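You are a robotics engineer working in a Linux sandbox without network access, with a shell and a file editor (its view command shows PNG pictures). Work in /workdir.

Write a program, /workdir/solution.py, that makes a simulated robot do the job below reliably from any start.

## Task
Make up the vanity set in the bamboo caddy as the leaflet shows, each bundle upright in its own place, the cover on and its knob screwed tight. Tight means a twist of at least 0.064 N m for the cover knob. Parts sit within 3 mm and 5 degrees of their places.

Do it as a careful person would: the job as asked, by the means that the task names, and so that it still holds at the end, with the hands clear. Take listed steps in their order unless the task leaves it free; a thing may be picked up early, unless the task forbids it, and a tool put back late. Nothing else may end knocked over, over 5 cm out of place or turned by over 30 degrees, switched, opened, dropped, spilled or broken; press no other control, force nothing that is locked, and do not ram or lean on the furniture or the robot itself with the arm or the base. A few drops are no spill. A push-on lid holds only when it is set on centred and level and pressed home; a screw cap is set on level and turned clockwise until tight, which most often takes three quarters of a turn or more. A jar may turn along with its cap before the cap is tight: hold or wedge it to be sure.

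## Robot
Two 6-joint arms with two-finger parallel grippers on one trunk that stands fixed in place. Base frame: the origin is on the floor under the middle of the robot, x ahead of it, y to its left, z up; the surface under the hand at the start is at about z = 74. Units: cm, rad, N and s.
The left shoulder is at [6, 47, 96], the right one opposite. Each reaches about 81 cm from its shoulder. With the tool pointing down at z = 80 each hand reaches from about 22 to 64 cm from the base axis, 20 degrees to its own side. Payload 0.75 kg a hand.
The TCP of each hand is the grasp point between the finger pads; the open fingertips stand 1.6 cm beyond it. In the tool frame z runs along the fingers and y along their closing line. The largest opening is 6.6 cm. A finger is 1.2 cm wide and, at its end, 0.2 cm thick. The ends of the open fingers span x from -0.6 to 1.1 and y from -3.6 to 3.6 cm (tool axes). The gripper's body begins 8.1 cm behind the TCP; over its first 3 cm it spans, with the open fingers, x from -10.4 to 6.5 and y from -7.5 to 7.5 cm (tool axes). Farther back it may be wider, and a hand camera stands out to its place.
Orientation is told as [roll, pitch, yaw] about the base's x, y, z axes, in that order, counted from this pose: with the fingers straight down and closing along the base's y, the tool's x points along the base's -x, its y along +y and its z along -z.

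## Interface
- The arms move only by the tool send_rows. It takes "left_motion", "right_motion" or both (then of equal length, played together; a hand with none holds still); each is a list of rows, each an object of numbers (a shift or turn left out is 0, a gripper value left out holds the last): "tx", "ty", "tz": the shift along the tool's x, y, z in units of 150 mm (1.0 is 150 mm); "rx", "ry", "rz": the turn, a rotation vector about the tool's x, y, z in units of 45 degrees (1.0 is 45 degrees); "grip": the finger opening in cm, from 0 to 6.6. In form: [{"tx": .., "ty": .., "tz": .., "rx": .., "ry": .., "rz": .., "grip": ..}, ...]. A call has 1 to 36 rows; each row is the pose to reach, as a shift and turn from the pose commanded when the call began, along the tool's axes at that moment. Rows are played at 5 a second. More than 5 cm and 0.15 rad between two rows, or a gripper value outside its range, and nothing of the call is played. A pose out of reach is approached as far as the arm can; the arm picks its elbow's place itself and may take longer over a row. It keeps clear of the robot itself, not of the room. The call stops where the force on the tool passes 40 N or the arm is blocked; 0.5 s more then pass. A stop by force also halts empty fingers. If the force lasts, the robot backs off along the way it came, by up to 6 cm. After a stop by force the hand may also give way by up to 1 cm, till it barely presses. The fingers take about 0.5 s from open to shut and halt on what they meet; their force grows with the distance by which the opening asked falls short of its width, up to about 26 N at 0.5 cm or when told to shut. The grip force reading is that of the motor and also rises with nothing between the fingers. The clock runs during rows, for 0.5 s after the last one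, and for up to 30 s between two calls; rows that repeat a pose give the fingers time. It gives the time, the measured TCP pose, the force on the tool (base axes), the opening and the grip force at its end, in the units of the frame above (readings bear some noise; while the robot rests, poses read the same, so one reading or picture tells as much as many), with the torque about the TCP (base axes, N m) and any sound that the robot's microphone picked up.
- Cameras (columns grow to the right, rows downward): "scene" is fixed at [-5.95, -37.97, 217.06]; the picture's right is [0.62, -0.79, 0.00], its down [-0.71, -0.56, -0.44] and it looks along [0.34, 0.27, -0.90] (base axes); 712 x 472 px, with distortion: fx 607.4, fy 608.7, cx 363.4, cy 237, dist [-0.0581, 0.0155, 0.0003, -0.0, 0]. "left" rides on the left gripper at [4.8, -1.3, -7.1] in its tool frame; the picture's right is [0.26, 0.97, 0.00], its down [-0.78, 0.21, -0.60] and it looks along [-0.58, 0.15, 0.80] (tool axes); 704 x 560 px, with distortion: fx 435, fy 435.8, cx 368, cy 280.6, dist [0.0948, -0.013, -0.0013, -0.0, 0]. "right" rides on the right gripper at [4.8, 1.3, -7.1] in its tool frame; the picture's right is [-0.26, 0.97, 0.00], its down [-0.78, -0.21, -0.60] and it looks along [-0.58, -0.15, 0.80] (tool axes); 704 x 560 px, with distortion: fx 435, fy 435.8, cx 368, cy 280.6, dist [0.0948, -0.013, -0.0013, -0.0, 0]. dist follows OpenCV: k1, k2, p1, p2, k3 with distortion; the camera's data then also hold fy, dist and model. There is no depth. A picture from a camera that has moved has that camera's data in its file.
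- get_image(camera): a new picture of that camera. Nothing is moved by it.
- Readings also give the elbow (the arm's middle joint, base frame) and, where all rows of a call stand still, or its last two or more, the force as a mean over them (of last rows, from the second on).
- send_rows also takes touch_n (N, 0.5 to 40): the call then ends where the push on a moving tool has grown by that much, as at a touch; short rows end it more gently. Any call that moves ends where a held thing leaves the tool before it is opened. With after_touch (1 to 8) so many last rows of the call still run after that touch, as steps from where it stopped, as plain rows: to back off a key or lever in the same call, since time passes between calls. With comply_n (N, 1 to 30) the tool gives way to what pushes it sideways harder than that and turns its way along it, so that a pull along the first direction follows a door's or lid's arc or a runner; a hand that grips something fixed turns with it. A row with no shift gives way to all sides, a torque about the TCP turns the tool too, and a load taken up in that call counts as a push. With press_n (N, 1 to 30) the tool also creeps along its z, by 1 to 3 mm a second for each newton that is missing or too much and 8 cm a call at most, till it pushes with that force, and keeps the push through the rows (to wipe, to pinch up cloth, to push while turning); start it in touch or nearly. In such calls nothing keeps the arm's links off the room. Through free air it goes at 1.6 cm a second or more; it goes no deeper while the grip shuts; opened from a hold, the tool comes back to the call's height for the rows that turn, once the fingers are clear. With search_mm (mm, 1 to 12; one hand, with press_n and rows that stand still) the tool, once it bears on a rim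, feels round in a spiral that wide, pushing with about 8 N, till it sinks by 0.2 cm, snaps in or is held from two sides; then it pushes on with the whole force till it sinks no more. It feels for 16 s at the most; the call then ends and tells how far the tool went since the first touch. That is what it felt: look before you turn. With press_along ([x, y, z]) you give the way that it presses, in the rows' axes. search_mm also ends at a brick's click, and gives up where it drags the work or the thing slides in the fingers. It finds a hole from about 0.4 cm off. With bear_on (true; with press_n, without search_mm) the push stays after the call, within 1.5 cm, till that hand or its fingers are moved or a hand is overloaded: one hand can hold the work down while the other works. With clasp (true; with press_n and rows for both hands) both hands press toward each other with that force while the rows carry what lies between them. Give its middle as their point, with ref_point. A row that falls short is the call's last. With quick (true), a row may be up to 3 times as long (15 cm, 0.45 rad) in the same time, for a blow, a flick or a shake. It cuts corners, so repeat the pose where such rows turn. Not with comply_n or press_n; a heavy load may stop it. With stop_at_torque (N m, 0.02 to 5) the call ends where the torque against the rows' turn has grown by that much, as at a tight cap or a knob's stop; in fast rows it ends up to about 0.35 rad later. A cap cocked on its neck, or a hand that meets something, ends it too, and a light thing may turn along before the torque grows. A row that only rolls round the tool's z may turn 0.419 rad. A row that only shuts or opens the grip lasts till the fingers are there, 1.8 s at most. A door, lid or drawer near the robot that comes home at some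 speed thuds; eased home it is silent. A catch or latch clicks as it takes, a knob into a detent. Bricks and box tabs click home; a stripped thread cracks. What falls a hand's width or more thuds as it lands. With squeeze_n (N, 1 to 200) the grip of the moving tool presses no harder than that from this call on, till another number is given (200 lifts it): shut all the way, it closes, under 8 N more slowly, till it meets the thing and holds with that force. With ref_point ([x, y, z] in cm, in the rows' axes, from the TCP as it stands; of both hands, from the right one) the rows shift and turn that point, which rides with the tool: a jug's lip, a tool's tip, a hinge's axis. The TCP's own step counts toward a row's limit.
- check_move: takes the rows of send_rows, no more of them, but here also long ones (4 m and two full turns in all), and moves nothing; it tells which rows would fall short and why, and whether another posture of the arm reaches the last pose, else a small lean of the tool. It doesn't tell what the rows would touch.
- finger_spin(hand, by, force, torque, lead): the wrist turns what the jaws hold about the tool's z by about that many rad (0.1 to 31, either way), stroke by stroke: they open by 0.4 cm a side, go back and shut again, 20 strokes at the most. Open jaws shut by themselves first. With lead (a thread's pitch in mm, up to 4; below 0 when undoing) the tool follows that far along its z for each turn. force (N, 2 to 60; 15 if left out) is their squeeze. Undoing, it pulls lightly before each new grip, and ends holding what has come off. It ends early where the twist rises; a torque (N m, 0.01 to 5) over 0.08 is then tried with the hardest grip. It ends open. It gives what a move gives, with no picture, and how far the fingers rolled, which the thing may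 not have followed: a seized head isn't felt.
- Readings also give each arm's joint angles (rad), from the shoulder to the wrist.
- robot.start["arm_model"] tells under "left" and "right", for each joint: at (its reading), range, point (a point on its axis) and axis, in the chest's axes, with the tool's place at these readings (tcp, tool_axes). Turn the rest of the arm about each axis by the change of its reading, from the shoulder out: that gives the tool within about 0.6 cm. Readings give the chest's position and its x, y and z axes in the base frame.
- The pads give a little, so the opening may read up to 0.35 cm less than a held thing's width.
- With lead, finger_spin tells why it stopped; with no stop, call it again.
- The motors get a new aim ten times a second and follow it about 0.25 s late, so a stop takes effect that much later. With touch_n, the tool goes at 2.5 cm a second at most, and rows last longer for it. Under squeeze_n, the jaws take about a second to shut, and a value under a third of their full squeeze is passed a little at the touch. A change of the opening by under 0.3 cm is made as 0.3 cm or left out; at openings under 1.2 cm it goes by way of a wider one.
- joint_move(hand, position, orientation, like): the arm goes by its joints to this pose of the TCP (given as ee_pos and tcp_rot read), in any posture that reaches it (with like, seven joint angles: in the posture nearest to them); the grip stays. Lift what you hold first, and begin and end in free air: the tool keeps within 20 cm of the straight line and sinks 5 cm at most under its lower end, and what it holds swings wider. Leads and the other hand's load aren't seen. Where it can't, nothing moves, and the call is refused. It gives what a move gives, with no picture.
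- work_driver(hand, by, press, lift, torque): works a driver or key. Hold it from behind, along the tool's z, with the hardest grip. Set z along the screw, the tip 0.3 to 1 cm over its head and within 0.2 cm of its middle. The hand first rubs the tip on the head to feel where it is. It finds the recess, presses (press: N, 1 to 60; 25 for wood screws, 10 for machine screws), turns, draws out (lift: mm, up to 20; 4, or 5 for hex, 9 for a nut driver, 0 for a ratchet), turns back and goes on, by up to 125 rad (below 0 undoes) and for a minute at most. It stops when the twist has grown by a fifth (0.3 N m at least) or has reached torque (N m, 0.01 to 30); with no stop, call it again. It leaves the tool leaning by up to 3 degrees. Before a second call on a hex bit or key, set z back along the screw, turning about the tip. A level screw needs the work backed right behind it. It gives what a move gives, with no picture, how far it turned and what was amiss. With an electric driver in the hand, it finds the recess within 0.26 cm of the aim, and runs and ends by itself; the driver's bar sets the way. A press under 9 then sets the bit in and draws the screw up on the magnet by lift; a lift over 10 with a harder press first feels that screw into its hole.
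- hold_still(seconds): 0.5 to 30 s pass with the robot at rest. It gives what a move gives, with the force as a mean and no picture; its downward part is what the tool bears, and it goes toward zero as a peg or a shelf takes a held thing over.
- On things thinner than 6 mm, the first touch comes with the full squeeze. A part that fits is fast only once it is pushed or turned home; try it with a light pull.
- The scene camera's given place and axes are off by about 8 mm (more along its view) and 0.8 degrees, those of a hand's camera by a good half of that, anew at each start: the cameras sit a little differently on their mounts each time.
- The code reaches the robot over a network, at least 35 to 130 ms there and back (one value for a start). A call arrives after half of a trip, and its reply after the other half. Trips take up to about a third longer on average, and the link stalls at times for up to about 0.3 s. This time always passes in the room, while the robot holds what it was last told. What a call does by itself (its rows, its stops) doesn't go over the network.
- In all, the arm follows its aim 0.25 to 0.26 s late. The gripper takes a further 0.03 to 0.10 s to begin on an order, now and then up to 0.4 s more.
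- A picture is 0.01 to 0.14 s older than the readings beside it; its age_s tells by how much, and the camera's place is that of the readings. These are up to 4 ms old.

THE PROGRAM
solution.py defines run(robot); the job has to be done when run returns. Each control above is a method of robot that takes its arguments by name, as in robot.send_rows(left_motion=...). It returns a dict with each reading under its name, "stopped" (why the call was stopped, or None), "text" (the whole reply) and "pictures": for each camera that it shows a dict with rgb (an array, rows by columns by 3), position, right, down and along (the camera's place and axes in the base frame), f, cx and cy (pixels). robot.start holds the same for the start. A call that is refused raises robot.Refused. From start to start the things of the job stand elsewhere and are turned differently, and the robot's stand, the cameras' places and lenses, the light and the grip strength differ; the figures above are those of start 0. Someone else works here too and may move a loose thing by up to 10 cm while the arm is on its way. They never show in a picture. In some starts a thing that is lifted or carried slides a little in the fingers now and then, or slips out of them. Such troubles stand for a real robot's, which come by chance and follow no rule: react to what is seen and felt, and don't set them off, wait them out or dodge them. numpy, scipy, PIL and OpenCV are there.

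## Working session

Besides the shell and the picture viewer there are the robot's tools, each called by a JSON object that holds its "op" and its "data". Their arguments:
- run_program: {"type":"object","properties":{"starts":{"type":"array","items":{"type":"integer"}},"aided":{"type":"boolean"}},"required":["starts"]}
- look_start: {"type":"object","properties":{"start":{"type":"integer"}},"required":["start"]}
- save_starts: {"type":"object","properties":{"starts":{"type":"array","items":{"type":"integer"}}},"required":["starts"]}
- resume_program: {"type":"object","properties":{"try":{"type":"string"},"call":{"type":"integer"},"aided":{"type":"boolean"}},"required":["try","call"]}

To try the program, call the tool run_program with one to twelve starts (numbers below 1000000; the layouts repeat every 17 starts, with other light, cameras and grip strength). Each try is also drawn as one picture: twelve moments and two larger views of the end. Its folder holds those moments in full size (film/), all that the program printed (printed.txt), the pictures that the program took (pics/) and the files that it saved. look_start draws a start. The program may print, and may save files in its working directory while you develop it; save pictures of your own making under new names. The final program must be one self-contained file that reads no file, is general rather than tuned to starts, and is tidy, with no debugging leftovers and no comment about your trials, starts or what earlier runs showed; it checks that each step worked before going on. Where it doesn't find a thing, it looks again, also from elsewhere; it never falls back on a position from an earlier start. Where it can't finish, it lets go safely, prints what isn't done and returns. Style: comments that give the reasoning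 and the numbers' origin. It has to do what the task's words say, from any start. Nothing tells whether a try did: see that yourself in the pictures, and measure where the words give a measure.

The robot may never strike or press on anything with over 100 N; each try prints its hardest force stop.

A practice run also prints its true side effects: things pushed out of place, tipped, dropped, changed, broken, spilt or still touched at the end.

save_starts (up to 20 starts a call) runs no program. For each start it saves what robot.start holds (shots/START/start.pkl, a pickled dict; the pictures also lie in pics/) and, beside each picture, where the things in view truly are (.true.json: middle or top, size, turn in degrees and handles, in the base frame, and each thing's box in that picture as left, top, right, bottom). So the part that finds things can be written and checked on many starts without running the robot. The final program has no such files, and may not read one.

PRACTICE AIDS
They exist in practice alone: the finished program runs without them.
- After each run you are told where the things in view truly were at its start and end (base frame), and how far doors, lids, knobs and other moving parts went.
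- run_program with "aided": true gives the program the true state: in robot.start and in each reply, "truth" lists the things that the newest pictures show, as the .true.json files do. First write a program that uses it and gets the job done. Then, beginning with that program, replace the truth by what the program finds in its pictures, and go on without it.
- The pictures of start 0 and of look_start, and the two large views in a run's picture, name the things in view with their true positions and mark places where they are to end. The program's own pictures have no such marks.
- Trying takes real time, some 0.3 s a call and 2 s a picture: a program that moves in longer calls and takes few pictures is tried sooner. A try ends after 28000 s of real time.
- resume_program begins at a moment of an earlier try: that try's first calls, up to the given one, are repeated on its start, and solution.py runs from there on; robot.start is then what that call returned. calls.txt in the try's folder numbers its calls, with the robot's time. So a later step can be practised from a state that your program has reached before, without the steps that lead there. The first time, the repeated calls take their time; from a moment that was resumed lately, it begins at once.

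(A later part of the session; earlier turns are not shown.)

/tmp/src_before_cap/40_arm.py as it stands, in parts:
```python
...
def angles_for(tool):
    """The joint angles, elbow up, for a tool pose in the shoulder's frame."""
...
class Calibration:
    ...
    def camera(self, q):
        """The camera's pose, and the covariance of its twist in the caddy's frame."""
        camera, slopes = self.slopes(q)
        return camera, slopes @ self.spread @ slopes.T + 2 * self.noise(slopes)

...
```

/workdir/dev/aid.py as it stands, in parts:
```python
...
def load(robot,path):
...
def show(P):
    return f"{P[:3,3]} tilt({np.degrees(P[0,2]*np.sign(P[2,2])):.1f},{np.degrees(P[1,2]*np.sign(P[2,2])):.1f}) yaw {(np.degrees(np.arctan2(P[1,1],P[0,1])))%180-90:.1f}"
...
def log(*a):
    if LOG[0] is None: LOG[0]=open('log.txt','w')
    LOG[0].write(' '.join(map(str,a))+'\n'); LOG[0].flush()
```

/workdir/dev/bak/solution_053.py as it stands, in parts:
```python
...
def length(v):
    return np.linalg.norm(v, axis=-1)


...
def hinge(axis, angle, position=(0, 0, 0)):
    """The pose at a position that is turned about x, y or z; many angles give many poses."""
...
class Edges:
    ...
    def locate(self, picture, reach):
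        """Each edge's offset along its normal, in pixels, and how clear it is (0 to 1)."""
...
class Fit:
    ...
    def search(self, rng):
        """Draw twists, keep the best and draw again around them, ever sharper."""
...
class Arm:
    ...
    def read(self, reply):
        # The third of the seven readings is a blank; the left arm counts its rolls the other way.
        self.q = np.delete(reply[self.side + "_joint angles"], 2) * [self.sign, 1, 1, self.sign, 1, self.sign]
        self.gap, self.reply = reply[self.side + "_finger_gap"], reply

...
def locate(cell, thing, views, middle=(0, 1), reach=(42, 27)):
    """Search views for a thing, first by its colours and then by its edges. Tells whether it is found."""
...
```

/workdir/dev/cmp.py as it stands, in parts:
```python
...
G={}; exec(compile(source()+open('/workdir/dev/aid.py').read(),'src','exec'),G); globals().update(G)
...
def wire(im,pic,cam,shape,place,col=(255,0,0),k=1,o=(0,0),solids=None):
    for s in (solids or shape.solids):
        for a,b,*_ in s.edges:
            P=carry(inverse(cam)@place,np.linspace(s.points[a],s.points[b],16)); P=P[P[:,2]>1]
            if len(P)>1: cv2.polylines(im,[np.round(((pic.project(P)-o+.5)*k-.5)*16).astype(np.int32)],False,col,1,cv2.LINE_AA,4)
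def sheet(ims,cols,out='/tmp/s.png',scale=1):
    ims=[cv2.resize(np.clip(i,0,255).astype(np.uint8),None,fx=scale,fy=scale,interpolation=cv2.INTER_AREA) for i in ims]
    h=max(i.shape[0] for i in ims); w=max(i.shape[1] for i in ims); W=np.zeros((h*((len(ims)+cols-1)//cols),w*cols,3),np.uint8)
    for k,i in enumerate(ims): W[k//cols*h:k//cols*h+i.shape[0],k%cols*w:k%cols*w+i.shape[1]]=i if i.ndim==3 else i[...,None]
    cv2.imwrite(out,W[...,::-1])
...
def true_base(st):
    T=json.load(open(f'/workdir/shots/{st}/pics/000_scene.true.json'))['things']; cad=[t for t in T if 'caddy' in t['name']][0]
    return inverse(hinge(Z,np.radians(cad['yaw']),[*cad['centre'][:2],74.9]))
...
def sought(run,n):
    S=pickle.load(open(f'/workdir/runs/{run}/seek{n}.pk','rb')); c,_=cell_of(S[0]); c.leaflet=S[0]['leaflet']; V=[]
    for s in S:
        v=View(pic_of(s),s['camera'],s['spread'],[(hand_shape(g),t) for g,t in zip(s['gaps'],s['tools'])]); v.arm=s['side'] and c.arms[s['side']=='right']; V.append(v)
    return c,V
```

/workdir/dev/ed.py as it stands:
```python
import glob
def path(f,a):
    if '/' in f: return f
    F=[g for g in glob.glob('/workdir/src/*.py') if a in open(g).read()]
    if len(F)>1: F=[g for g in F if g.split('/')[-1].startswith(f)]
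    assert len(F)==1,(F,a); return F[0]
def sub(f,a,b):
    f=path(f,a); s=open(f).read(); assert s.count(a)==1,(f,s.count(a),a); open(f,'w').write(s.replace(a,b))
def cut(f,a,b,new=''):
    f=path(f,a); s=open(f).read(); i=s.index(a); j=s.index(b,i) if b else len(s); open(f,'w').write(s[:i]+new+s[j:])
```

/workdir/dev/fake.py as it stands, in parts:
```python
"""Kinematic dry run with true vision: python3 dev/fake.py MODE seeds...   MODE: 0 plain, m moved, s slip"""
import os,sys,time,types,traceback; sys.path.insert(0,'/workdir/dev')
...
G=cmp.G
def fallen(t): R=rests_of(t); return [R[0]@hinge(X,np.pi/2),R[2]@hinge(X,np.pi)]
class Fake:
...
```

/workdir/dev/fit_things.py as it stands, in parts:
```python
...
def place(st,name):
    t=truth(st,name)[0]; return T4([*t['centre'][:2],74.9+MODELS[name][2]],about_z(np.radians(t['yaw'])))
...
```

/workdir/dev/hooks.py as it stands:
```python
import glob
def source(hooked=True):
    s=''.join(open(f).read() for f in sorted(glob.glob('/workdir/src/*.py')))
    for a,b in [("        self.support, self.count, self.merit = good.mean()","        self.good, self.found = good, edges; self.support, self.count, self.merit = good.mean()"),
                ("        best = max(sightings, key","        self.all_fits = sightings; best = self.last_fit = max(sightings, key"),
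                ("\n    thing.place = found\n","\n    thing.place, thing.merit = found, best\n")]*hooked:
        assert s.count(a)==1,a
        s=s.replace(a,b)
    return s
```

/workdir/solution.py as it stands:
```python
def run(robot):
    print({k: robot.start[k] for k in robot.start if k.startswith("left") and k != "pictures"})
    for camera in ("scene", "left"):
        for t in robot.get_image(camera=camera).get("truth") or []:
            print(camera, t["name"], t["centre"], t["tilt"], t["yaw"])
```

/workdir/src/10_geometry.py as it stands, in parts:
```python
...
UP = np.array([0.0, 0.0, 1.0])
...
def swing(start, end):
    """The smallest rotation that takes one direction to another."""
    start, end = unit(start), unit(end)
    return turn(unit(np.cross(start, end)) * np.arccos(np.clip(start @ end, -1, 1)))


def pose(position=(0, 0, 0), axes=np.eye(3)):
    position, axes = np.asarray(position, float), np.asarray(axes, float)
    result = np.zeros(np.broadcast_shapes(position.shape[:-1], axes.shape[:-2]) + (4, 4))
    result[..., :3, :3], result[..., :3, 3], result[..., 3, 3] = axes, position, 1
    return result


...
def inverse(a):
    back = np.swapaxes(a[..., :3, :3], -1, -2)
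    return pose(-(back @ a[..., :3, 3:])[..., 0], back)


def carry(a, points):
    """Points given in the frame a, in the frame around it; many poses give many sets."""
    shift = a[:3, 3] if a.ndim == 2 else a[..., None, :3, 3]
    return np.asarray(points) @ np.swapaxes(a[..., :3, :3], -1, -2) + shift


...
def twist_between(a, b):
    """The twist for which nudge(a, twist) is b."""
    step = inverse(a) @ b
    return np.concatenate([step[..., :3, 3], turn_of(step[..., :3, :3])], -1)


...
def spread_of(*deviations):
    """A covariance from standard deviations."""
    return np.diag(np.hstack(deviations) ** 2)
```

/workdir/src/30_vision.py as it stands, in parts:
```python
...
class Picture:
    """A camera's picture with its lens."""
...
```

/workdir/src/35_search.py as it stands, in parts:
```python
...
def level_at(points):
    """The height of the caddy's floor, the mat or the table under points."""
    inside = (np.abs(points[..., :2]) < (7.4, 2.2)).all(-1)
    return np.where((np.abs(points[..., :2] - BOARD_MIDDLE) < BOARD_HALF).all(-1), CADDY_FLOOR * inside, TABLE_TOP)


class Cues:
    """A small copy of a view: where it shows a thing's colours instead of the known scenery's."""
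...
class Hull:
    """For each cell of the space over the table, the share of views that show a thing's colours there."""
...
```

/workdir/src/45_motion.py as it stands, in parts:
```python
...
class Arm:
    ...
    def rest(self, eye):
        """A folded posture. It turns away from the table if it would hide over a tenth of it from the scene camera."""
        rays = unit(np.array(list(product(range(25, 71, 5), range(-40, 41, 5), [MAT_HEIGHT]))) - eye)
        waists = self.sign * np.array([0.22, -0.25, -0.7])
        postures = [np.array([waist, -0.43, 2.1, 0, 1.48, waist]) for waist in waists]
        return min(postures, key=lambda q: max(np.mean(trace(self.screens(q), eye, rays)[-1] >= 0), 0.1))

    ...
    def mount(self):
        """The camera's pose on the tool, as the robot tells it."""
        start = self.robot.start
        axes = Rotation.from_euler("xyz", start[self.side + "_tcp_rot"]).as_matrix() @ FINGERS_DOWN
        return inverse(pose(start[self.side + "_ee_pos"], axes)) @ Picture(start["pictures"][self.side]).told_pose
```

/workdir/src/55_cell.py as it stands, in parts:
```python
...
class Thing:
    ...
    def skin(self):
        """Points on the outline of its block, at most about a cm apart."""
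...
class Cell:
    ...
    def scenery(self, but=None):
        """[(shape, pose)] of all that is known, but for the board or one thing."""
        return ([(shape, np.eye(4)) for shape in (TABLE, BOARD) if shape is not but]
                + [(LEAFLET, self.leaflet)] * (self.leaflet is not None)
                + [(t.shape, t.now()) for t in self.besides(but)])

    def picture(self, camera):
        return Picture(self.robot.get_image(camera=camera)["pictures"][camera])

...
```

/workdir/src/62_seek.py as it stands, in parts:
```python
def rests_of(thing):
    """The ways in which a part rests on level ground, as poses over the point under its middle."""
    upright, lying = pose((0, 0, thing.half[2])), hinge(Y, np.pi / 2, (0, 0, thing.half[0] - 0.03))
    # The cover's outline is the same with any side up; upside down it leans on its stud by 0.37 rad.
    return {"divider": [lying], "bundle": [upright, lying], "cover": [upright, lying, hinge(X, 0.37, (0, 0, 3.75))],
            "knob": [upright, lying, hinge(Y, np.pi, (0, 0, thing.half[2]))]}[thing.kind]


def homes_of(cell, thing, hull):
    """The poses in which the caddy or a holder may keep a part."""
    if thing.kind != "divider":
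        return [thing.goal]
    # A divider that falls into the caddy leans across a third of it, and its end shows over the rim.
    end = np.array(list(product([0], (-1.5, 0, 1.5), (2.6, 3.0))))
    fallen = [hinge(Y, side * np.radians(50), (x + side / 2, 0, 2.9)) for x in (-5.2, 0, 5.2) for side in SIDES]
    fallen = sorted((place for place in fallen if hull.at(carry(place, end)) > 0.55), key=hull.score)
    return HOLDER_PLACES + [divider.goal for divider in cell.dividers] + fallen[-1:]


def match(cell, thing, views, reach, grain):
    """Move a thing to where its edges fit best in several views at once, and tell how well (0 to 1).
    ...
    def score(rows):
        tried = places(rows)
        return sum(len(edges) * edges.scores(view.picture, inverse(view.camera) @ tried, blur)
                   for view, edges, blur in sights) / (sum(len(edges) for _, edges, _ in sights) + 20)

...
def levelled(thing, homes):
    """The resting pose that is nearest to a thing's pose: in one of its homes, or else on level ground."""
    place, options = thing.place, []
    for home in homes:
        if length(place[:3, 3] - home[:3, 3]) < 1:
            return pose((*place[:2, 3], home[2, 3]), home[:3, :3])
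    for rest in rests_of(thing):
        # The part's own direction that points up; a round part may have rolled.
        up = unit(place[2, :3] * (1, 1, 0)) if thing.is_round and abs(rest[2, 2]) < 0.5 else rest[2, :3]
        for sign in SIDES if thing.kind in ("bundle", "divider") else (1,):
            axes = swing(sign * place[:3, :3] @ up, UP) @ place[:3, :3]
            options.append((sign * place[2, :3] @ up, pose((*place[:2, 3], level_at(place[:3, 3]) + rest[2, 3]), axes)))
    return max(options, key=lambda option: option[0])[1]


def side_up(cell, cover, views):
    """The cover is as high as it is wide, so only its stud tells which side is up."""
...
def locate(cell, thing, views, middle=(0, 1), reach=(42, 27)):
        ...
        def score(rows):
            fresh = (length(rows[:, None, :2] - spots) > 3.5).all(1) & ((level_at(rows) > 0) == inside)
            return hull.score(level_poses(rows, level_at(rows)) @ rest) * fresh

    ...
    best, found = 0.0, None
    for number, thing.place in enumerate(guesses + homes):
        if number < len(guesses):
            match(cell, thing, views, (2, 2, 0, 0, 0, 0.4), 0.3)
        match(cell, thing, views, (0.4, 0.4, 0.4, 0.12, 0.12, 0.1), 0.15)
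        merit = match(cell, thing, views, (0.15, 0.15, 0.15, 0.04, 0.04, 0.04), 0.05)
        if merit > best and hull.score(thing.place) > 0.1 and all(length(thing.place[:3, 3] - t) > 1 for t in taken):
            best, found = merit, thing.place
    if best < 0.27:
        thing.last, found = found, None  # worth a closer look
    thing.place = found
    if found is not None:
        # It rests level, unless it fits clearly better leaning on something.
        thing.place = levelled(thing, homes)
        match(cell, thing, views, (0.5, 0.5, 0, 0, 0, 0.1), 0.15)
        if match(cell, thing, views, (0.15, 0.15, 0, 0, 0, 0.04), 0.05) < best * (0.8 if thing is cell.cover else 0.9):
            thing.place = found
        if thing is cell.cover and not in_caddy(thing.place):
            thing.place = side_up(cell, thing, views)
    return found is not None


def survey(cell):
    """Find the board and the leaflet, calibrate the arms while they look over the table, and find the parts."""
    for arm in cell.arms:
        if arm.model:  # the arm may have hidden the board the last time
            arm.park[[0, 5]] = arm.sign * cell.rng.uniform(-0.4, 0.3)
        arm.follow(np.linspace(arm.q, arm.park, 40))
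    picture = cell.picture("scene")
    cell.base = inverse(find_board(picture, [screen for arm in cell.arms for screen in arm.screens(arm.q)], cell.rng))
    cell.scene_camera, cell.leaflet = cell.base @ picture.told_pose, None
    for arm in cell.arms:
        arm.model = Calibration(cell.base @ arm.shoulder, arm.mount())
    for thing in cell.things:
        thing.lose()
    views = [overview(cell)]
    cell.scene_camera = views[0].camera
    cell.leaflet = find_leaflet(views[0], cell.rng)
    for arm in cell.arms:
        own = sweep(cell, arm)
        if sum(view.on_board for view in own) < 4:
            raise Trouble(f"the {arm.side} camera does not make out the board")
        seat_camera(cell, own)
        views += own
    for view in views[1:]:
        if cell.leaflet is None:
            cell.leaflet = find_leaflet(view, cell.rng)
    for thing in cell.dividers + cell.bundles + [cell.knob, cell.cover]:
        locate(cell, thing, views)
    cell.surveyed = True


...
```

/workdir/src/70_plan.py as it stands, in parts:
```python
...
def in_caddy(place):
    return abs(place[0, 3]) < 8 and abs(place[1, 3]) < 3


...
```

{"op": "resume_program", "data": {"try": "053_start170054", "call": 309, "aided": true}}

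```text
start 170054: the program ran to its end; ended at 569 s after 2 calls; force stops 0; side effects: vanity cover is still touched; picture: runs/055_start170054/film.png
truly, at the start (base frame, cm): divider middle [49.2, -13.7, 78.5], turned -87.0 degrees; divider middle [49.6, -19.7, 78.5], turned -87.0 degrees; pink swab bundle middle [30.6, 12.2, 78.6], turned 175.0 degrees; blue banded pad stack middle [57.4, 17.7, 78.3], turned 51.0 degrees; black swab bundle middle [46.4, 17.7, 78.6], turned -122.0 degrees; clear cover middle [53.9, 1.6, 78.3], turned -87.0 degrees; cover knob middle [31.9, -15.0, 76.2], turned 95.0 degrees; bamboo caddy middle [43.4, 1.0, 76.9], turned -87.0 degrees; vanity set kitting board middle [44.4, 1.0, 75.2], turned -87.0 degrees; vanity set leaflet middle [76.2, 1.3, 87.3], turned -75.0 degrees
truly, at the end (base frame, cm): divider middle [43.3, 3.5, 78.8], turned -87.0 degrees; divider middle [43.6, -1.5, 78.8], turned -87.0 degrees; pink swab bundle middle [43.2, 6.0, 79.2], turned 62.0 degrees; blue banded pad stack middle [43.5, 1.0, 78.9], turned 21.0 degrees; black swab bundle middle [43.8, -4.0, 79.2], turned -99.0 degrees; clear cover middle [55.8, 1.6, 78.4], turned -87.0 degrees; cover knob middle [31.9, -15.0, 76.2], turned 95.0 degrees; vanity set kitting board middle [44.4, 1.0, 75.2], turned -87.0 degrees; bamboo caddy middle [43.5, 0.9, 76.9], turned -87.0 degrees; vanity set leaflet middle [76.2, 1.3, 87.3], turned -75.0 degrees
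{'left_ee_pos': [55.45, 1.78, 80.33], 'left_tcp_rot': [-0.061, 0.606, 1.538], 'left_force': [0.0, 0.0, 0.2], 'left_wrist_torque': [-0.03, -0.08, -0.03], 'left_finger_gap': 5.78, 'left_gripper_force': 20.3, 'left_joint angles': [0.607, 1.152, 0.0, 0.621, 0.546, 1.026, 1.958], 'left_elbow': [30.49, 30.02, 102.68], "left joints allow a turn about the tool's z of": [4.887, -1.047]}
scene divider [43.3, 3.5, 78.8] 0 -87.0
scene divider [43.6, -1.5, 78.8] 0 -87.0
scene pink swab bundle [43.2, 6.0, 79.2] 0 62.0
scene blue banded pad stack [43.5, 1.0, 78.9] 0 21.0
scene black swab bundle [43.8, -4.0, 79.2] 0 -99.0
scene clear cover [55.8, 1.6, 78.4] 1 -87.0
scene cover knob [31.9, -15.0, 76.2] 0 95.0
scene vanity set kitting board [44.4, 1.0, 75.2] 0 -87.0
scene bamboo caddy [43.5, 0.9, 76.9] 0 -87.0
scene vanity set leaflet [76.2, 1.3, 87.3] 0 -75.0
left divider [43.3, 3.5, 78.8] 0 -87.0
left divider [43.6, -1.5, 78.8] 0 -87.0
left pink swab bundle [43.2, 6.0, 79.2] 0 62.0
left blue banded pad stack [43.5, 1.0, 78.9] 0 21.0
left black swab bundle [43.8, -4.0, 79.2] 0 -99.0
left clear cover [55.8, 1.6, 78.4] 1 -87.0
left cover knob [31.9, -15.0, 76.2] 0 95.0
left vanity set kitting board [44.4, 1.0, 75.2] 0 -87.0
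left bamboo caddy [43.5, 0.9, 76.9] 0 -87.0
left vanity set leaflet [76.2, 1.3, 87.3] 0 -75.0
```

{"op": "resume_program", "data": {"try": "053_start170054", "call": 310, "aided": true}}

```text
start 170054: the program ran to its end; ended at 572 s after 2 calls; force stops 0; side effects: vanity cover is still touched; picture: runs/056_start170054/film.png
truly, at the start (base frame, cm): divider middle [49.2, -13.7, 78.5], turned -87.0 degrees; divider middle [49.6, -19.7, 78.5], turned -87.0 degrees; pink swab bundle middle [30.6, 12.2, 78.6], turned 175.0 degrees; blue banded pad stack middle [57.4, 17.7, 78.3], turned 51.0 degrees; black swab bundle middle [46.4, 17.7, 78.6], turned -122.0 degrees; clear cover middle [53.9, 1.6, 78.3], turned -87.0 degrees; cover knob middle [31.9, -15.0, 76.2], turned 95.0 degrees; bamboo caddy middle [43.4, 1.0, 76.9], turned -87.0 degrees; vanity set kitting board middle [44.4, 1.0, 75.2], turned -87.0 degrees; vanity set leaflet middle [76.2, 1.3, 87.3], turned -75.0 degrees
truly, at the end (base frame, cm): divider middle [42.1, 3.4, 79.5], turned -87.0 degrees; divider middle [42.4, -1.6, 79.5], turned -87.0 degrees; pink swab bundle middle [41.3, 5.9, 80.1], turned 65.0 degrees; blue banded pad stack middle [42.0, 0.9, 79.5], turned 21.0 degrees; black swab bundle middle [42.5, -4.1, 79.9], turned -99.0 degrees; clear cover middle [44.3, 1.0, 87.0], turned -86.0 degrees; cover knob middle [31.9, -15.0, 76.2], turned 95.0 degrees; bamboo caddy middle [42.9, 0.9, 77.7], turned -87.0 degrees; vanity set kitting board middle [44.4, 1.0, 75.2], turned -87.0 degrees; vanity set leaflet middle [76.2, 1.3, 87.3], turned -75.0 degrees
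{'left_ee_pos': [43.8, 1.26, 88.95], 'left_tcp_rot': [-0.105, 0.644, 1.521], 'left_force': [1.8, 1.9, 10.9], 'left_mean force': [1.62, 1.85, 10.62], 'left_wrist_torque': [-0.01, 0.24, -0.24], 'left_finger_gap': 5.78, 'left_gripper_force': 19.7, 'left_joint angles': [0.747, 0.616, 0.0, 1.375, 0.632, 0.728, 1.911], 'left_elbow': [22.3, 31.92, 117.1], "left joints allow a turn about the tool's z of": [4.887, -1.047]}
scene divider [42.1, 3.4, 79.5] 18 -87.0
scene divider [42.4, -1.6, 79.5] 18 -87.0
scene pink swab bundle [41.3, 5.9, 80.1] 36 65.0
scene blue banded pad stack [42.0, 0.9, 79.5] 18 21.0
scene black swab bundle [42.5, -4.1, 79.9] 18 -99.0
scene clear cover [44.3, 1.0, 87.0] 2 -86.0
scene cover knob [31.9, -15.0, 76.2] 0 95.0
scene bamboo caddy [42.9, 0.9, 77.7] 18 -87.0
scene vanity set kitting board [44.4, 1.0, 75.2] 0 -87.0
scene vanity set leaflet [76.2, 1.3, 87.3] 0 -75.0
left divider [42.1, 3.4, 79.5] 18 -87.0
left divider [42.4, -1.6, 79.5] 18 -87.0
left pink swab bundle [41.3, 5.9, 80.1] 36 65.0
left blue banded pad stack [42.0, 0.9, 79.5] 18 21.0
left black swab bundle [42.5, -4.1, 79.9] 18 -99.0
left clear cover [44.3, 1.0, 87.0] 2 -86.0
left cover knob [31.9, -15.0, 76.2] 0 95.0
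left bamboo caddy [42.9, 0.9, 77.7] 18 -87.0
left vanity set kitting board [44.4, 1.0, 75.2] 0 -87.0
left vanity set leaflet [76.2, 1.3, 87.3] 0 -75.0
```

```bash
cd /workdir && cp dev/bak/solution_053.py solution.py
export OMP_NUM_THREADS=1 OPENBLAS_NUM_THREADS=1; nproc; cat > dev/cov.py <<'E'
"""cov.py part of seeds : cover search on the stored surveys"""
import sys,time,re,os; sys.path.insert(0,'/workdir/dev')
from cmp import *
k,K,N=map(int,sys.argv[1:4])
runs=sorted(os.path.basename(d) for d in glob.glob('/workdir/runs/05[014]*'))
for run in runs[k::K]:
    L=open(f'/workdir/runs/{run}/log.txt').read(); n=int(re.search(r'== locate cover #(\d+)',L)[1])
    st=int(run.split('start')[1])%17; T=[u for u in json.load(open(f'/workdir/shots/{st}/pics/000_scene.true.json'))['things'] if 'clear' in u['name']][0]
    P=true_base(st)@hinge(Z,np.radians(T['yaw']),np.array(T['centre'])-(0,0,.5))
    c,V=sought(run,n); out=[]
    for s in range(N*(4 if '170054' in run else 1)):
        c.rng=np.random.default_rng(s); c.cover.place=c.cover.last=None
        r=locate(c,c.cover,V); Q=c.cover.place
        e=r and (length(Q[:3,3]-P[:3,3]),np.degrees(np.arccos(min(1,Q[2,2]))))
        out.append('LOST' if not r else '.' if e[0]<.45 and abs(e[1]-T['tilt'])<4 else '(%.1f %.0f m%.2f)'%(*e,c.cover.merit))
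    print(run,*out,flush=True)
E
(python3 dev/cov.py 0 2 4 > /tmp/a.txt & python3 dev/cov.py 1 2 4 > /tmp/b.txt; wait); cat /tmp/a.txt /tmp/b.txt
```

```text
1
050_start170012 . . . .
050_start170014 . . . .
050_start170016 . . . .
050_start170018 . . . .
050_start170020 . . . .
050_start170025 . . . .
051_start170008 . . . .
051_start170023 . . . .
051_start170027 . . . .
051_start170029 . . . .
051_start170031 . . . .
051_start170035 . . . .
054_start170053 . . . .
054_start170060 . . . .
050_start170013 . . . .
050_start170015 . . (0.3 6 m0.61) (0.2 5 m0.61)
050_start170017 . . . .
050_start170019 . . . .
050_start170021 . . . .
050_start170026 . . . .
051_start170022 . . . .
051_start170024 . . . .
051_start170028 . . . .
051_start170030 . . . .
051_start170033 . . . .
051_start170042 . . . .
054_start170054 . . . . . . . . . . . . . . . .
054_start170061 . . . .
```

```bash
cd /workdir && export OMP_NUM_THREADS=1 OPENBLAS_NUM_THREADS=1; sed -n 1,45p src/60_survey.py; grep -n "^class StudFit" -A52 src/30_vision.py; grep "^== plan\|^  ->" runs/054_start170054/log.txt | sed -n 8,40p | paste - - | cut -c1-130
```

```text
# ---------------------------------------------------------------------------
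# Looking around.
# ---------------------------------------------------------------------------

def overview(cell):
    """A view of the scene camera, with both arms out of its way; the board tells where that camera is."""
    for arm in cell.arms:
        cell.park(arm)
    view = View(cell, cell.picture("scene"), cell.scene_camera, spread_of([0.5, 0.5, 1], [0.012] * 3), 0.35)
    if not view.on_board or (cell.surveyed and length(view.board.twist[:2]) > 0.6):
        cell.surveyed = False
        raise Trouble("the board is not where it was")
    return view


def viewpoints(cell, arm, target, distance):
    """Random postures from which an arm's camera sees a point from at least a distance, and their merits."""
    count, mount = 1500, arm.model.mount
    leans = turn(np.c_[cell.rng.uniform(-1.1, 1.1, (count, 2)), np.zeros(count)])
    axes = leans @ hinge(Z, cell.rng.uniform(-np.pi, np.pi, count))[:, :3, :3] @ FINGERS_DOWN
    # The fingers hide the picture's lower third, so the target is put above its middle.
    sight = axes @ mount[:3, :3] @ unit((0, -0.25, 1))
    far = distance * cell.rng.uniform(1, 1.4, (count, 1))
    q = arm.model.angles(pose(target - far * sight - axes @ mount[:3, 3], axes))
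    good = within_range(q) & (np.abs(q[:, 3]) < 1.6) & (np.abs(q[:, 5]) < 2.4) & (q[:, 2] > 0.75)
    good &= sight[:, 2] < -0.55
    return q[good], -0.15 * length(q[good] - arm.q) - far[good, 0] / distance


def go_to_best(cell, arm, q, merit, grip=None):
    """Travel to the best of some postures that is well clear of everything. Tells whether there is one."""
    roomy = np.minimum(*cell.room(arm, q, cell.blocks())) > 3.5
    for choice in q[roomy][np.argsort(-merit[roomy])[:40]]:
        if cell.route(arm, choice) is not None:
            cell.travel(arm, choice, grip)
            return True
    return False


def look_at(cell, arm, target, distance, earlier, grip=None):
    """Look at a point from about a distance, in a posture unlike those of earlier views. Gives one view or none."""
    q, merit = viewpoints(cell, arm, target, distance)
    merit += np.min([length((q - view.q) * (1, 1, 1, 0.7, 1, 0.4)) for view in earlier if view.arm is arm]
245:class StudFit:
246-    """Where the cover's stud shows: a patch of its outline that differs from all around it."""
247-
248-    GRAIN = 0.04  # cm a pixel in the patch
249-
250-    def __init__(self, picture, camera, place, others, spread):
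251-        self.information, self.pull, self.support = np.zeros((6, 6)), np.zeros(6), 0.0
252-        middle = carry(place, STUD.middle)
253-        distance, ray = length(middle - camera[:3, 3]), unit(middle - camera[:3, 3])
254-        screened = distance - trace(others, camera[:3, 3], unit(carry(place, STUD.points) - camera[:3, 3]))[0].min()
255-        if screened > 0.5 or ray @ camera[:3, 2] < 0.5 or not picture.inside(picture.project(ray @ camera[:3, :3]), 20):
256-            return
257-        across = (camera[:3, :3] @ swing(UP, ray @ camera[:3, :3]))[:, :2].T
258-        slopes = across @ place[:3, :3] @ adjoint(pose(-STUD.middle))[:3]
259-        doubt = slopes @ spread @ slopes.T + 0.05 ** 2 * np.eye(2)
260-        reach = int((min(3.5 * np.sqrt(doubt.diagonal().max()), 4) + 1.5) / self.GRAIN)
261-        grid = np.stack(np.meshgrid(*[np.arange(-reach, reach + 1) * self.GRAIN] * 2), -1)
262-        patch = sample(picture.smooth, picture.project(carry(inverse(camera), middle + grid @ across)))
263-        patch = np.clip(60 * np.log(patch + picture.floor) - 90, 0, 255).astype(np.uint8)
264-        odd = cv2.absdiff(patch, cv2.medianBlur(patch, 45)).mean(-1, dtype=np.float32) / 60
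265-        odd = np.minimum(cv2.morphologyEx(odd, cv2.MORPH_CLOSE, np.ones((3, 3))) / 0.12, 1)
266-        outline = cv2.convexHull(np.float32((carry(place, STUD.points) - middle) @ across.T / self.GRAIN + 25))
267-        inner = cv2.fillConvexPoly(np.zeros((51, 51), np.float32), np.int32(16 * outline), 1, shift=4)
268-        ring = cv2.dilate(inner, cv2.getStructuringElement(cv2.MORPH_ELLIPSE, (15, 15))) - inner
269-        score = cv2.filter2D(odd, -1, inner / inner.sum() - ring / ring.sum())
270-        best = (score - 0.012 * np.einsum("ijk,kl,ijl->ij", grid, np.linalg.inv(doubt), grid)).argmax()
271-        self.support, offset = score.flat[best], grid.reshape(-1, 2)[best]
272-        self.information, self.pull = slopes.T @ slopes / 0.06 ** 2, slopes.T @ offset / 0.06 ** 2
== plan left divider #34 t76	  -> right 1.3 w4.3 30u 30u goal
== plan left divider #43 t123	  -> right 0.9 w4.3 30u 30u goal
== plan right divider #73 t166	  -> right 0.8 w4.3 20u 20u goal
== plan right divider #83 t188	  -> right 0.6 w4.3 20u 20u goal
== plan pink bundle #115 t226	  -> left 0.1 w3.7 10d 10d goal
== plan pink bundle #125 t250	  -> left 0.0 w3.7 10d 10d goal
== plan pad stack #146 t279	  -> left 0.7 w3.7 20d 20d goal
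== plan pad stack #156 t300	  -> left 0.3 w3.7 20d 20d goal
== plan black bundle #192 t346	  -> left 1.6 w3.7 30d 30d goal
== plan black bundle #202 t367	  -> left 1.1 w3.7 31d 30d goal
== plan cover #235 t424	  -> left 3.1 w5.8 38u 38u goal
== plan cover #245 t446	  -> left 1.0 w5.8 37u 38u goal
== plan knob #265 t474	  -> right 0.5 w2.75 20d 20d goal
== plan knob #279 t504	  -> right 0.5 w2.75 20d 20d goal
```

```bash
cd /workdir && export OMP_NUM_THREADS=1 OPENBLAS_NUM_THREADS=1; cat > dev/redo.py <<'E'
import sys,time,re,os; sys.path.insert(0,'/workdir/dev')
from cmp import *
import cmp
def raw(f):
    j=json.load(open(f[:-3]+'json')); j['rgb']=cv2.imread(f)[...,::-1]; return j
def cell_at(run,ck):
    """calibration of a traced run; gives cell and the told mounts"""
    class R: start=pickle.load(open(f'/workdir/shots/{int(run.split("start")[1])%17}/start.pkl','rb'))
    c=load(R,f'{run}/{ck}')
    for a in c.arms: a.q=a.park; a.told=a.mount()
    return c
def view_of(c,f,gap=6.6):
    p=Picture(raw(f))
    if 'scene' in f:
        for a in c.arms: a.q=a.park
        return cmp.G['View'](c,p,c.scene_camera,spread_of([.5,.5,1],[.012]*3),.35)
    a=c.arms['right' in f]; a.gap=gap; a.q=angles_for(inverse(a.shoulder)@p.told_pose@inverse(a.told))
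    return cmp.G['View'](c,p,*a.model.camera(a.q),.28,a)
E
cat > dev/t11.py <<'E'
from redo import *
c=cell_at('054_start170054','at34'); c.cover.place=None
V=[]
for f in sorted(glob.glob('/workdir/runs/053_start170054/pics/*.png')):
    if 5<=int(os.path.basename(f)[:3])<=45:
        for a in c.arms: a.q=a.park
        V.append(view_of(c,f))
print([v.on_board for v in V])
for s in range(14):
    c.rng=np.random.default_rng(s); c.cover.place=c.cover.last=None
    r=locate(c,c.cover,V); print(s,r and show(c.cover.place),c.cover.place[2,2].round(2),round(c.cover.merit,2))
E
python3 dev/t11.py
```

```text
[np.True_, np.True_, np.True_, np.True_, np.True_, np.True_, np.True_, np.True_, np.True_, np.True_, np.True_, np.True_, np.True_, np.True_, np.True_]
0 [-0.11 11.26  3.75] tilt(0.1,-20.7) yaw 0.2 0.93 0.38
1 [-0.11 11.26  3.75] tilt(0.1,-20.7) yaw 0.2 0.93 0.38
2 [-0.12 11.26  3.75] tilt(0.1,-20.7) yaw 0.2 0.93 0.39
3 [-0.12 11.26  3.75] tilt(0.1,-20.7) yaw 0.2 0.93 0.38
4 [-0.11 11.26  3.75] tilt(0.1,-20.7) yaw 0.2 0.93 0.39
5 [-0.11 11.26  3.75] tilt(0.1,-20.7) yaw 0.2 0.93 0.4
6 [-0.12 11.25  3.75] tilt(0.1,-20.7) yaw 0.2 0.93 0.38
7 [-0.12 11.25  3.75] tilt(0.1,-20.7) yaw 0.2 0.93 0.38
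8 [-0.11 11.26  3.75] tilt(0.1,-20.7) yaw 0.2 0.93 0.37
9 [-0.12 11.26  3.75] tilt(0.1,-20.7) yaw 0.2 0.93 0.37
10 [-0.11 11.26  3.75] tilt(0.1,-20.7) yaw 0.2 0.93 0.38
11 [-0.12 11.26  3.75] tilt(0.1,-20.7) yaw 0.2 0.93 0.39
12 [-0.12 11.26  3.75] tilt(0.1,-20.7) yaw 0.2 0.93 0.39
13 [-0.12 11.25  3.75] tilt(0.1,-20.7) yaw 0.2 0.93 0.38
```

```bash
cd /workdir && export OMP_NUM_THREADS=1 OPENBLAS_NUM_THREADS=1; sed -i 's/range(14)/range(1)/' dev/t11.py; python3 - <<'E'
s=open('dev/t11.py').read()
s=s.replace("for s in range(1):","""m0=G['match']
def m(c,t,V,r,g):
    P=t.place; x=m0(c,t,V,r,g); print('   ',g,show(P),'->',show(t.place),round(x,2)); return x
G['match']=m
for s in range(1):""")
s+="""
c.cover.place=pose((0,10.5,2.9)); m(c,c.cover,V,(0.4, 0.4, 0.4, 0.12, 0.12, 0.1), 0.15); m(c,c.cover,V,(0.15, 0.15, 0.15, 0.04, 0.04, 0.04), 0.05)
"""
open('dev/t12.py','w').write(s)
E
python3 dev/t12.py | grep "1[01]\.[0-9]* .*->\|^0"
```

```text
    0.15 [-3.16 10.62  2.9 ] tilt(0.0,0.0) yaw 12.1 -> [-2.53 11.17  2.51] tilt(-2.2,1.4) yaw 10.4 0.24
    0.05 [-2.53 11.17  2.51] tilt(-2.2,1.4) yaw 10.4 -> [-2.55 11.06  2.56] tilt(-1.6,0.1) yaw 8.9 0.24
    0.3 [ 5.35 11.2   2.9 ] tilt(0.0,0.0) yaw -13.3 -> [ 6.98 10.2   2.9 ] tilt(0.0,0.0) yaw -0.3 0.27
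    0.15 [ 6.98 10.2   2.9 ] tilt(0.0,0.0) yaw -0.3 -> [ 6.76 10.52  2.58] tilt(-7.2,-1.8) yaw -5.5 0.3
    0.05 [ 6.76 10.52  2.58] tilt(-7.2,-1.8) yaw -5.5 -> [ 6.61 10.31  2.7 ] tilt(-5.3,-0.2) yaw -4.0 0.28
    0.3 [ 9.75 11.54  2.9 ] tilt(0.0,0.0) yaw -11.3 -> [ 7.05 12.69  2.9 ] tilt(0.0,0.0) yaw 7.8 0.3
    0.3 [-4.61 11.94  8.07] tilt(57.3,-0.6) yaw -0.6 -> [-3.72 10.25  8.07] tilt(57.2,-2.9) yaw -2.9 0.25
    0.15 [-3.72 10.25  8.07] tilt(57.2,-2.9) yaw -2.9 -> [-3.8  10.27  8.15] tilt(-57.2,-2.3) yaw 2.3 0.21
    0.05 [-3.8  10.27  8.15] tilt(-57.2,-2.3) yaw 2.3 -> [-3.65  9.97  8.34] tilt(57.3,-0.3) yaw -0.3 0.14
    0.15 [ 7.36 10.22  8.07] tilt(22.2,52.8) yaw 67.2 -> [6.84 9.26 8.04] tilt(-12.0,-55.9) yaw 77.8 0.17
    0.15 [-2.22 11.05  8.07] tilt(50.5,-27.1) yaw -28.3 -> [-2.27 11.69  8.  ] tilt(51.6,-24.6) yaw -24.7 0.17
    0.05 [-2.27 11.69  8.  ] tilt(51.6,-24.6) yaw -24.7 -> [-2.31 11.57  8.21] tilt(50.4,-27.0) yaw -27.7 0.12
    0.3 [-0.29 11.24  3.75] tilt(0.1,-20.7) yaw 0.2 -> [-0.08 11.39  3.75] tilt(0.1,-20.7) yaw 0.3 0.4
    0.15 [-0.08 11.39  3.75] tilt(0.1,-20.7) yaw 0.3 -> [-0.16 11.49  3.97] tilt(1.1,-26.1) yaw 0.0 0.41
    0.05 [-0.16 11.49  3.97] tilt(1.1,-26.1) yaw 0.0 -> [-0.12 11.49  3.96] tilt(1.5,-25.6) yaw 0.2 0.38
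    0.3 [-4.96 11.2   3.75] tilt(0.2,-20.7) yaw 0.5 -> [-1.79 11.41  3.75] tilt(-0.2,-20.7) yaw -0.6 0.35
    0.15 [-1.79 11.41  3.75] tilt(-0.2,-20.7) yaw -0.6 -> [-1.24 11.76  3.49] tilt(1.1,-24.4) yaw 0.2 0.36
    0.05 [-1.24 11.76  3.49] tilt(1.1,-24.4) yaw 0.2 -> [-0.99 11.78  3.67] tilt(-2.4,-26.1) yaw -1.0 0.35
    0.15 [ 5.28 12.4   3.75] tilt(-4.2,20.3) yaw 11.7 -> [ 4.47 12.7   4.32] tilt(-6.1,27.1) yaw 13.7 0.37
    0.3 [ 6.43 10.09  3.75] tilt(11.1,17.5) yaw -32.5 -> [6.69 8.41 3.75] tilt(9.3,18.5) yaw -26.8 0.33
    0.15 [-0.12 11.49  3.75] tilt(0.3,-20.7) yaw 0.7 -> [-0.13 11.29  3.75] tilt(0.1,-20.7) yaw 0.2 0.36
    0.05 [-0.13 11.29  3.75] tilt(0.1,-20.7) yaw 0.2 -> [-0.11 11.26  3.75] tilt(0.1,-20.7) yaw 0.2 0.36
0 [-0.11 11.26  3.75] tilt(0.1,-20.7) yaw 0.2 0.93 0.38
    0.15 [ 0.  10.5  2.9] tilt(0.0,0.0) yaw 0.0 -> [-0.05 10.17  2.68] tilt(1.3,2.3) yaw 0.8 0.36
    0.05 [-0.05 10.17  2.68] tilt(1.3,2.3) yaw 0.8 -> [-0.1  10.23  2.53] tilt(0.6,2.1) yaw 0.4 0.38
```

```bash
cd /workdir && export OMP_NUM_THREADS=1 OPENBLAS_NUM_THREADS=1 && cat dev/hooks.py && grep -n "^def spread_of" -A8 src/10_geometry.py && grep -n "^def resting_spread" -A8 src/*.py && python3 - <<'E'
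import sys; sys.path.insert(0,'dev')
from ed import *
cut('62',"    # The cover's outline is the same with any side up",'def homes_of','''    if thing.kind == "cover":  # upside down, it leans on its stud by 0.37 rad
        return [upright, lying, upright @ hinge(X, np.pi / 2), hinge(X, np.pi + 0.37, (0, 0, 3.75))]
    return {"divider": [lying], "bundle": [upright, lying],
            "knob": [upright, lying, upright @ hinge(Y, np.pi)]}[thing.kind]


''')
cut('62','        for sign in SIDES if thing.kind in ("bundle", "divider") else (1,):','    return max(options, key=lambda option: option[0])[1]','''        for up in (up, up * {"cover": (-1, -1, 1), "knob": 1}.get(thing.kind, -1)):  # its symmetry
            axes = swing(place[:3, :3] @ up, UP) @ place[:3, :3]
            options.append((place[2, :3] @ up, pose((*place[:2, 3], level_at(place[:3, 3]) + rest[2, 3]), axes)))
''')
cut('62','    if best < 0.27:','def survey(','''    if best < 0.27:
        thing.last, thing.place = found, None  # worth a closer look
        return False
    thing.place = found
    if thing is cell.cover and not in_caddy(found):
        thing.place = found = side_up(cell, thing, views)
    # It rests level, unless it fits clearly better leaning on something.
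    thing.place = levelled(thing, homes)
    shift = 0.5 + thing.half[1] * length(twist_between(found, thing.place)[3:])
    match(cell, thing, views, (shift, shift, 0, 0, 0, 0.1), 0.15)
    if match(cell, thing, views, (0.15, 0.15, 0, 0, 0, 0.04), 0.05) < best * (0.8 if thing is cell.cover else 0.9):
        thing.place = found
    return True


''')
sub('dev/fake.py','return [R[0]@hinge(X,np.pi/2),R[2]@hinge(X,np.pi)]','return R[2:]')
E
sed -i 's/range(1)/range(8)/' dev/t11.py; python3 dev/t11.py;  python3 dev/t12.py | tail -5
```

```text
import glob
def source(hooked=True):
    s=''.join(open(f).read() for f in sorted(glob.glob('/workdir/src/*.py')))
    for a,b in [("        self.support, self.count, self.merit = good.mean()","        self.good, self.found = good, edges; self.support, self.count, self.merit = good.mean()"),
                ("        best = max(sightings, key","        self.all_fits = sightings; best = self.last_fit = max(sightings, key"),
                ("\n    thing.place = found\n","\n    thing.place, thing.merit = found, best\n")]*hooked:
        assert s.count(a)==1,a
        s=s.replace(a,b)
    return s
125:def spread_of(*deviations):
126-    """A covariance from standard deviations."""
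127-    return np.diag(np.hstack(deviations) ** 2)
src/35_search.py:24:def resting_spread(place, slide, spin=0.03, rise=0.04, tilt=0.008):
src/35_search.py-25-    """The doubt about a thing that rests on something: it can slide and spin, but hardly rise or tilt."""
src/35_search.py-26-    axes = adjoint(pose(axes=place[:3, :3].T))
src/35_search.py-27-    return axes @ spread_of(slide, slide, rise, tilt, tilt, spin) @ axes.T
src/35_search.py-28-
src/35_search.py-29-
src/35_search.py-30-def outline(half_x, half_y, count=12):
src/35_search.py-31-    """Points around a rectangle in the xy plane."""
src/35_search.py-32-    marks = np.linspace(-0.9, 0.9, count)
[np.True_, np.True_, np.True_, np.True_, np.True_, np.True_, np.True_, np.True_, np.True_, np.True_, np.True_, np.True_, np.True_, np.True_, np.True_]
0 [-0.13 11.27  2.89] tilt(-1.3,8.6) yaw 12.1 0.99 0.37
1 [ 0.04 11.24  2.89] tilt(-2.3,7.2) yaw 10.2 0.99 0.31
2 [ 0.01 10.32  2.9 ] tilt(0.0,-0.0) yaw 1.0 1.0 0.35
3 [ 2.82 10.42  2.9 ] tilt(-0.0,0.0) yaw -0.1 1.0 0.28
4 [-6.09 13.29  3.55] tilt(0.7,-25.7) yaw 9.8 0.89 0.31
5 [-0.01 10.41  2.9 ] tilt(0.0,-0.0) yaw 0.1 1.0 0.37
6 [-0.1  11.06  2.9 ] tilt(0.0,-0.0) yaw 10.8 1.0 0.3
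7 [-0.15 11.55  2.91] tilt(1.2,-15.9) yaw 0.4 0.96 0.4
    0.15 [-0.13 11.27  2.9 ] tilt(0.0,-0.0) yaw 12.1 -> [-0.04 11.12  2.9 ] tilt(0.0,-0.0) yaw 10.9 0.25
    0.05 [-0.04 11.12  2.9 ] tilt(0.0,-0.0) yaw 10.9 -> [-0.1  11.06  2.9 ] tilt(0.0,-0.0) yaw 10.8 0.25
0 [-0.13 11.27  2.89] tilt(-1.3,8.6) yaw 12.1 0.99 0.37
    0.15 [ 0.  10.5  2.9] tilt(0.0,0.0) yaw 0.0 -> [-0.04 10.31  2.53] tilt(1.2,2.7) yaw 0.3 0.36
    0.05 [-0.04 10.31  2.53] tilt(1.2,2.7) yaw 0.3 -> [-0.07 10.26  2.48] tilt(0.2,2.1) yaw 0.1 0.37
```

```bash
cd /workdir && export OMP_NUM_THREADS=1 OPENBLAS_NUM_THREADS=1 && python3 - <<'E'
s=open('dev/t11.py').read()
s=s[:s.index('for s in range')]+"""
P=pose((-.05,10.5,2.9)); ims=[]
cues=[Cues(v,c.scenery(c.cover),c.cover.shape) for v in V]
for v,q in zip(V,cues):
    if q.at(carry(P,c.cover.skin()))[1].mean()<.25: continue
    im=v.picture.rgb.astype(np.uint8).copy(); wire(im,v.picture,v.camera,c.cover.shape,P)
    cu=cv2.resize(q.cue*200+50*(q.depth>0),im.shape[1::-1]).astype(np.uint8); cu=np.dstack([cu]*3).copy(); wire(cu,v.picture,v.camera,c.cover.shape,P); ims+=[im,cu]
h=Hull(c.cover,cues,(-20,-5,-.7),(20,25,8.5)); print(h.score(P),[h.score(pose((x,10.5,2.9))).round(2) for x in range(-8,9,2)])
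ims+=[cv2.resize(h.share[:,::-1,k].T*255,(700,530),interpolation=0) for k in (4,10)]
print(len(ims)); sheet(ims,4,scale=.48)
"""
open('dev/t13.py','w').write(s)
E
python3 dev/t13.py
```

```text
[np.True_, np.True_, np.True_, np.True_, np.True_, np.True_, np.True_, np.True_, np.True_, np.True_, np.True_, np.True_, np.True_, np.True_, np.True_]
0.17095749 [np.float32(0.11), np.float32(0.12), np.float32(0.15), np.float32(0.16), np.float32(0.17), np.float32(0.12), np.float32(0.12), np.float32(0.12), np.float32(0.12)]
24
```

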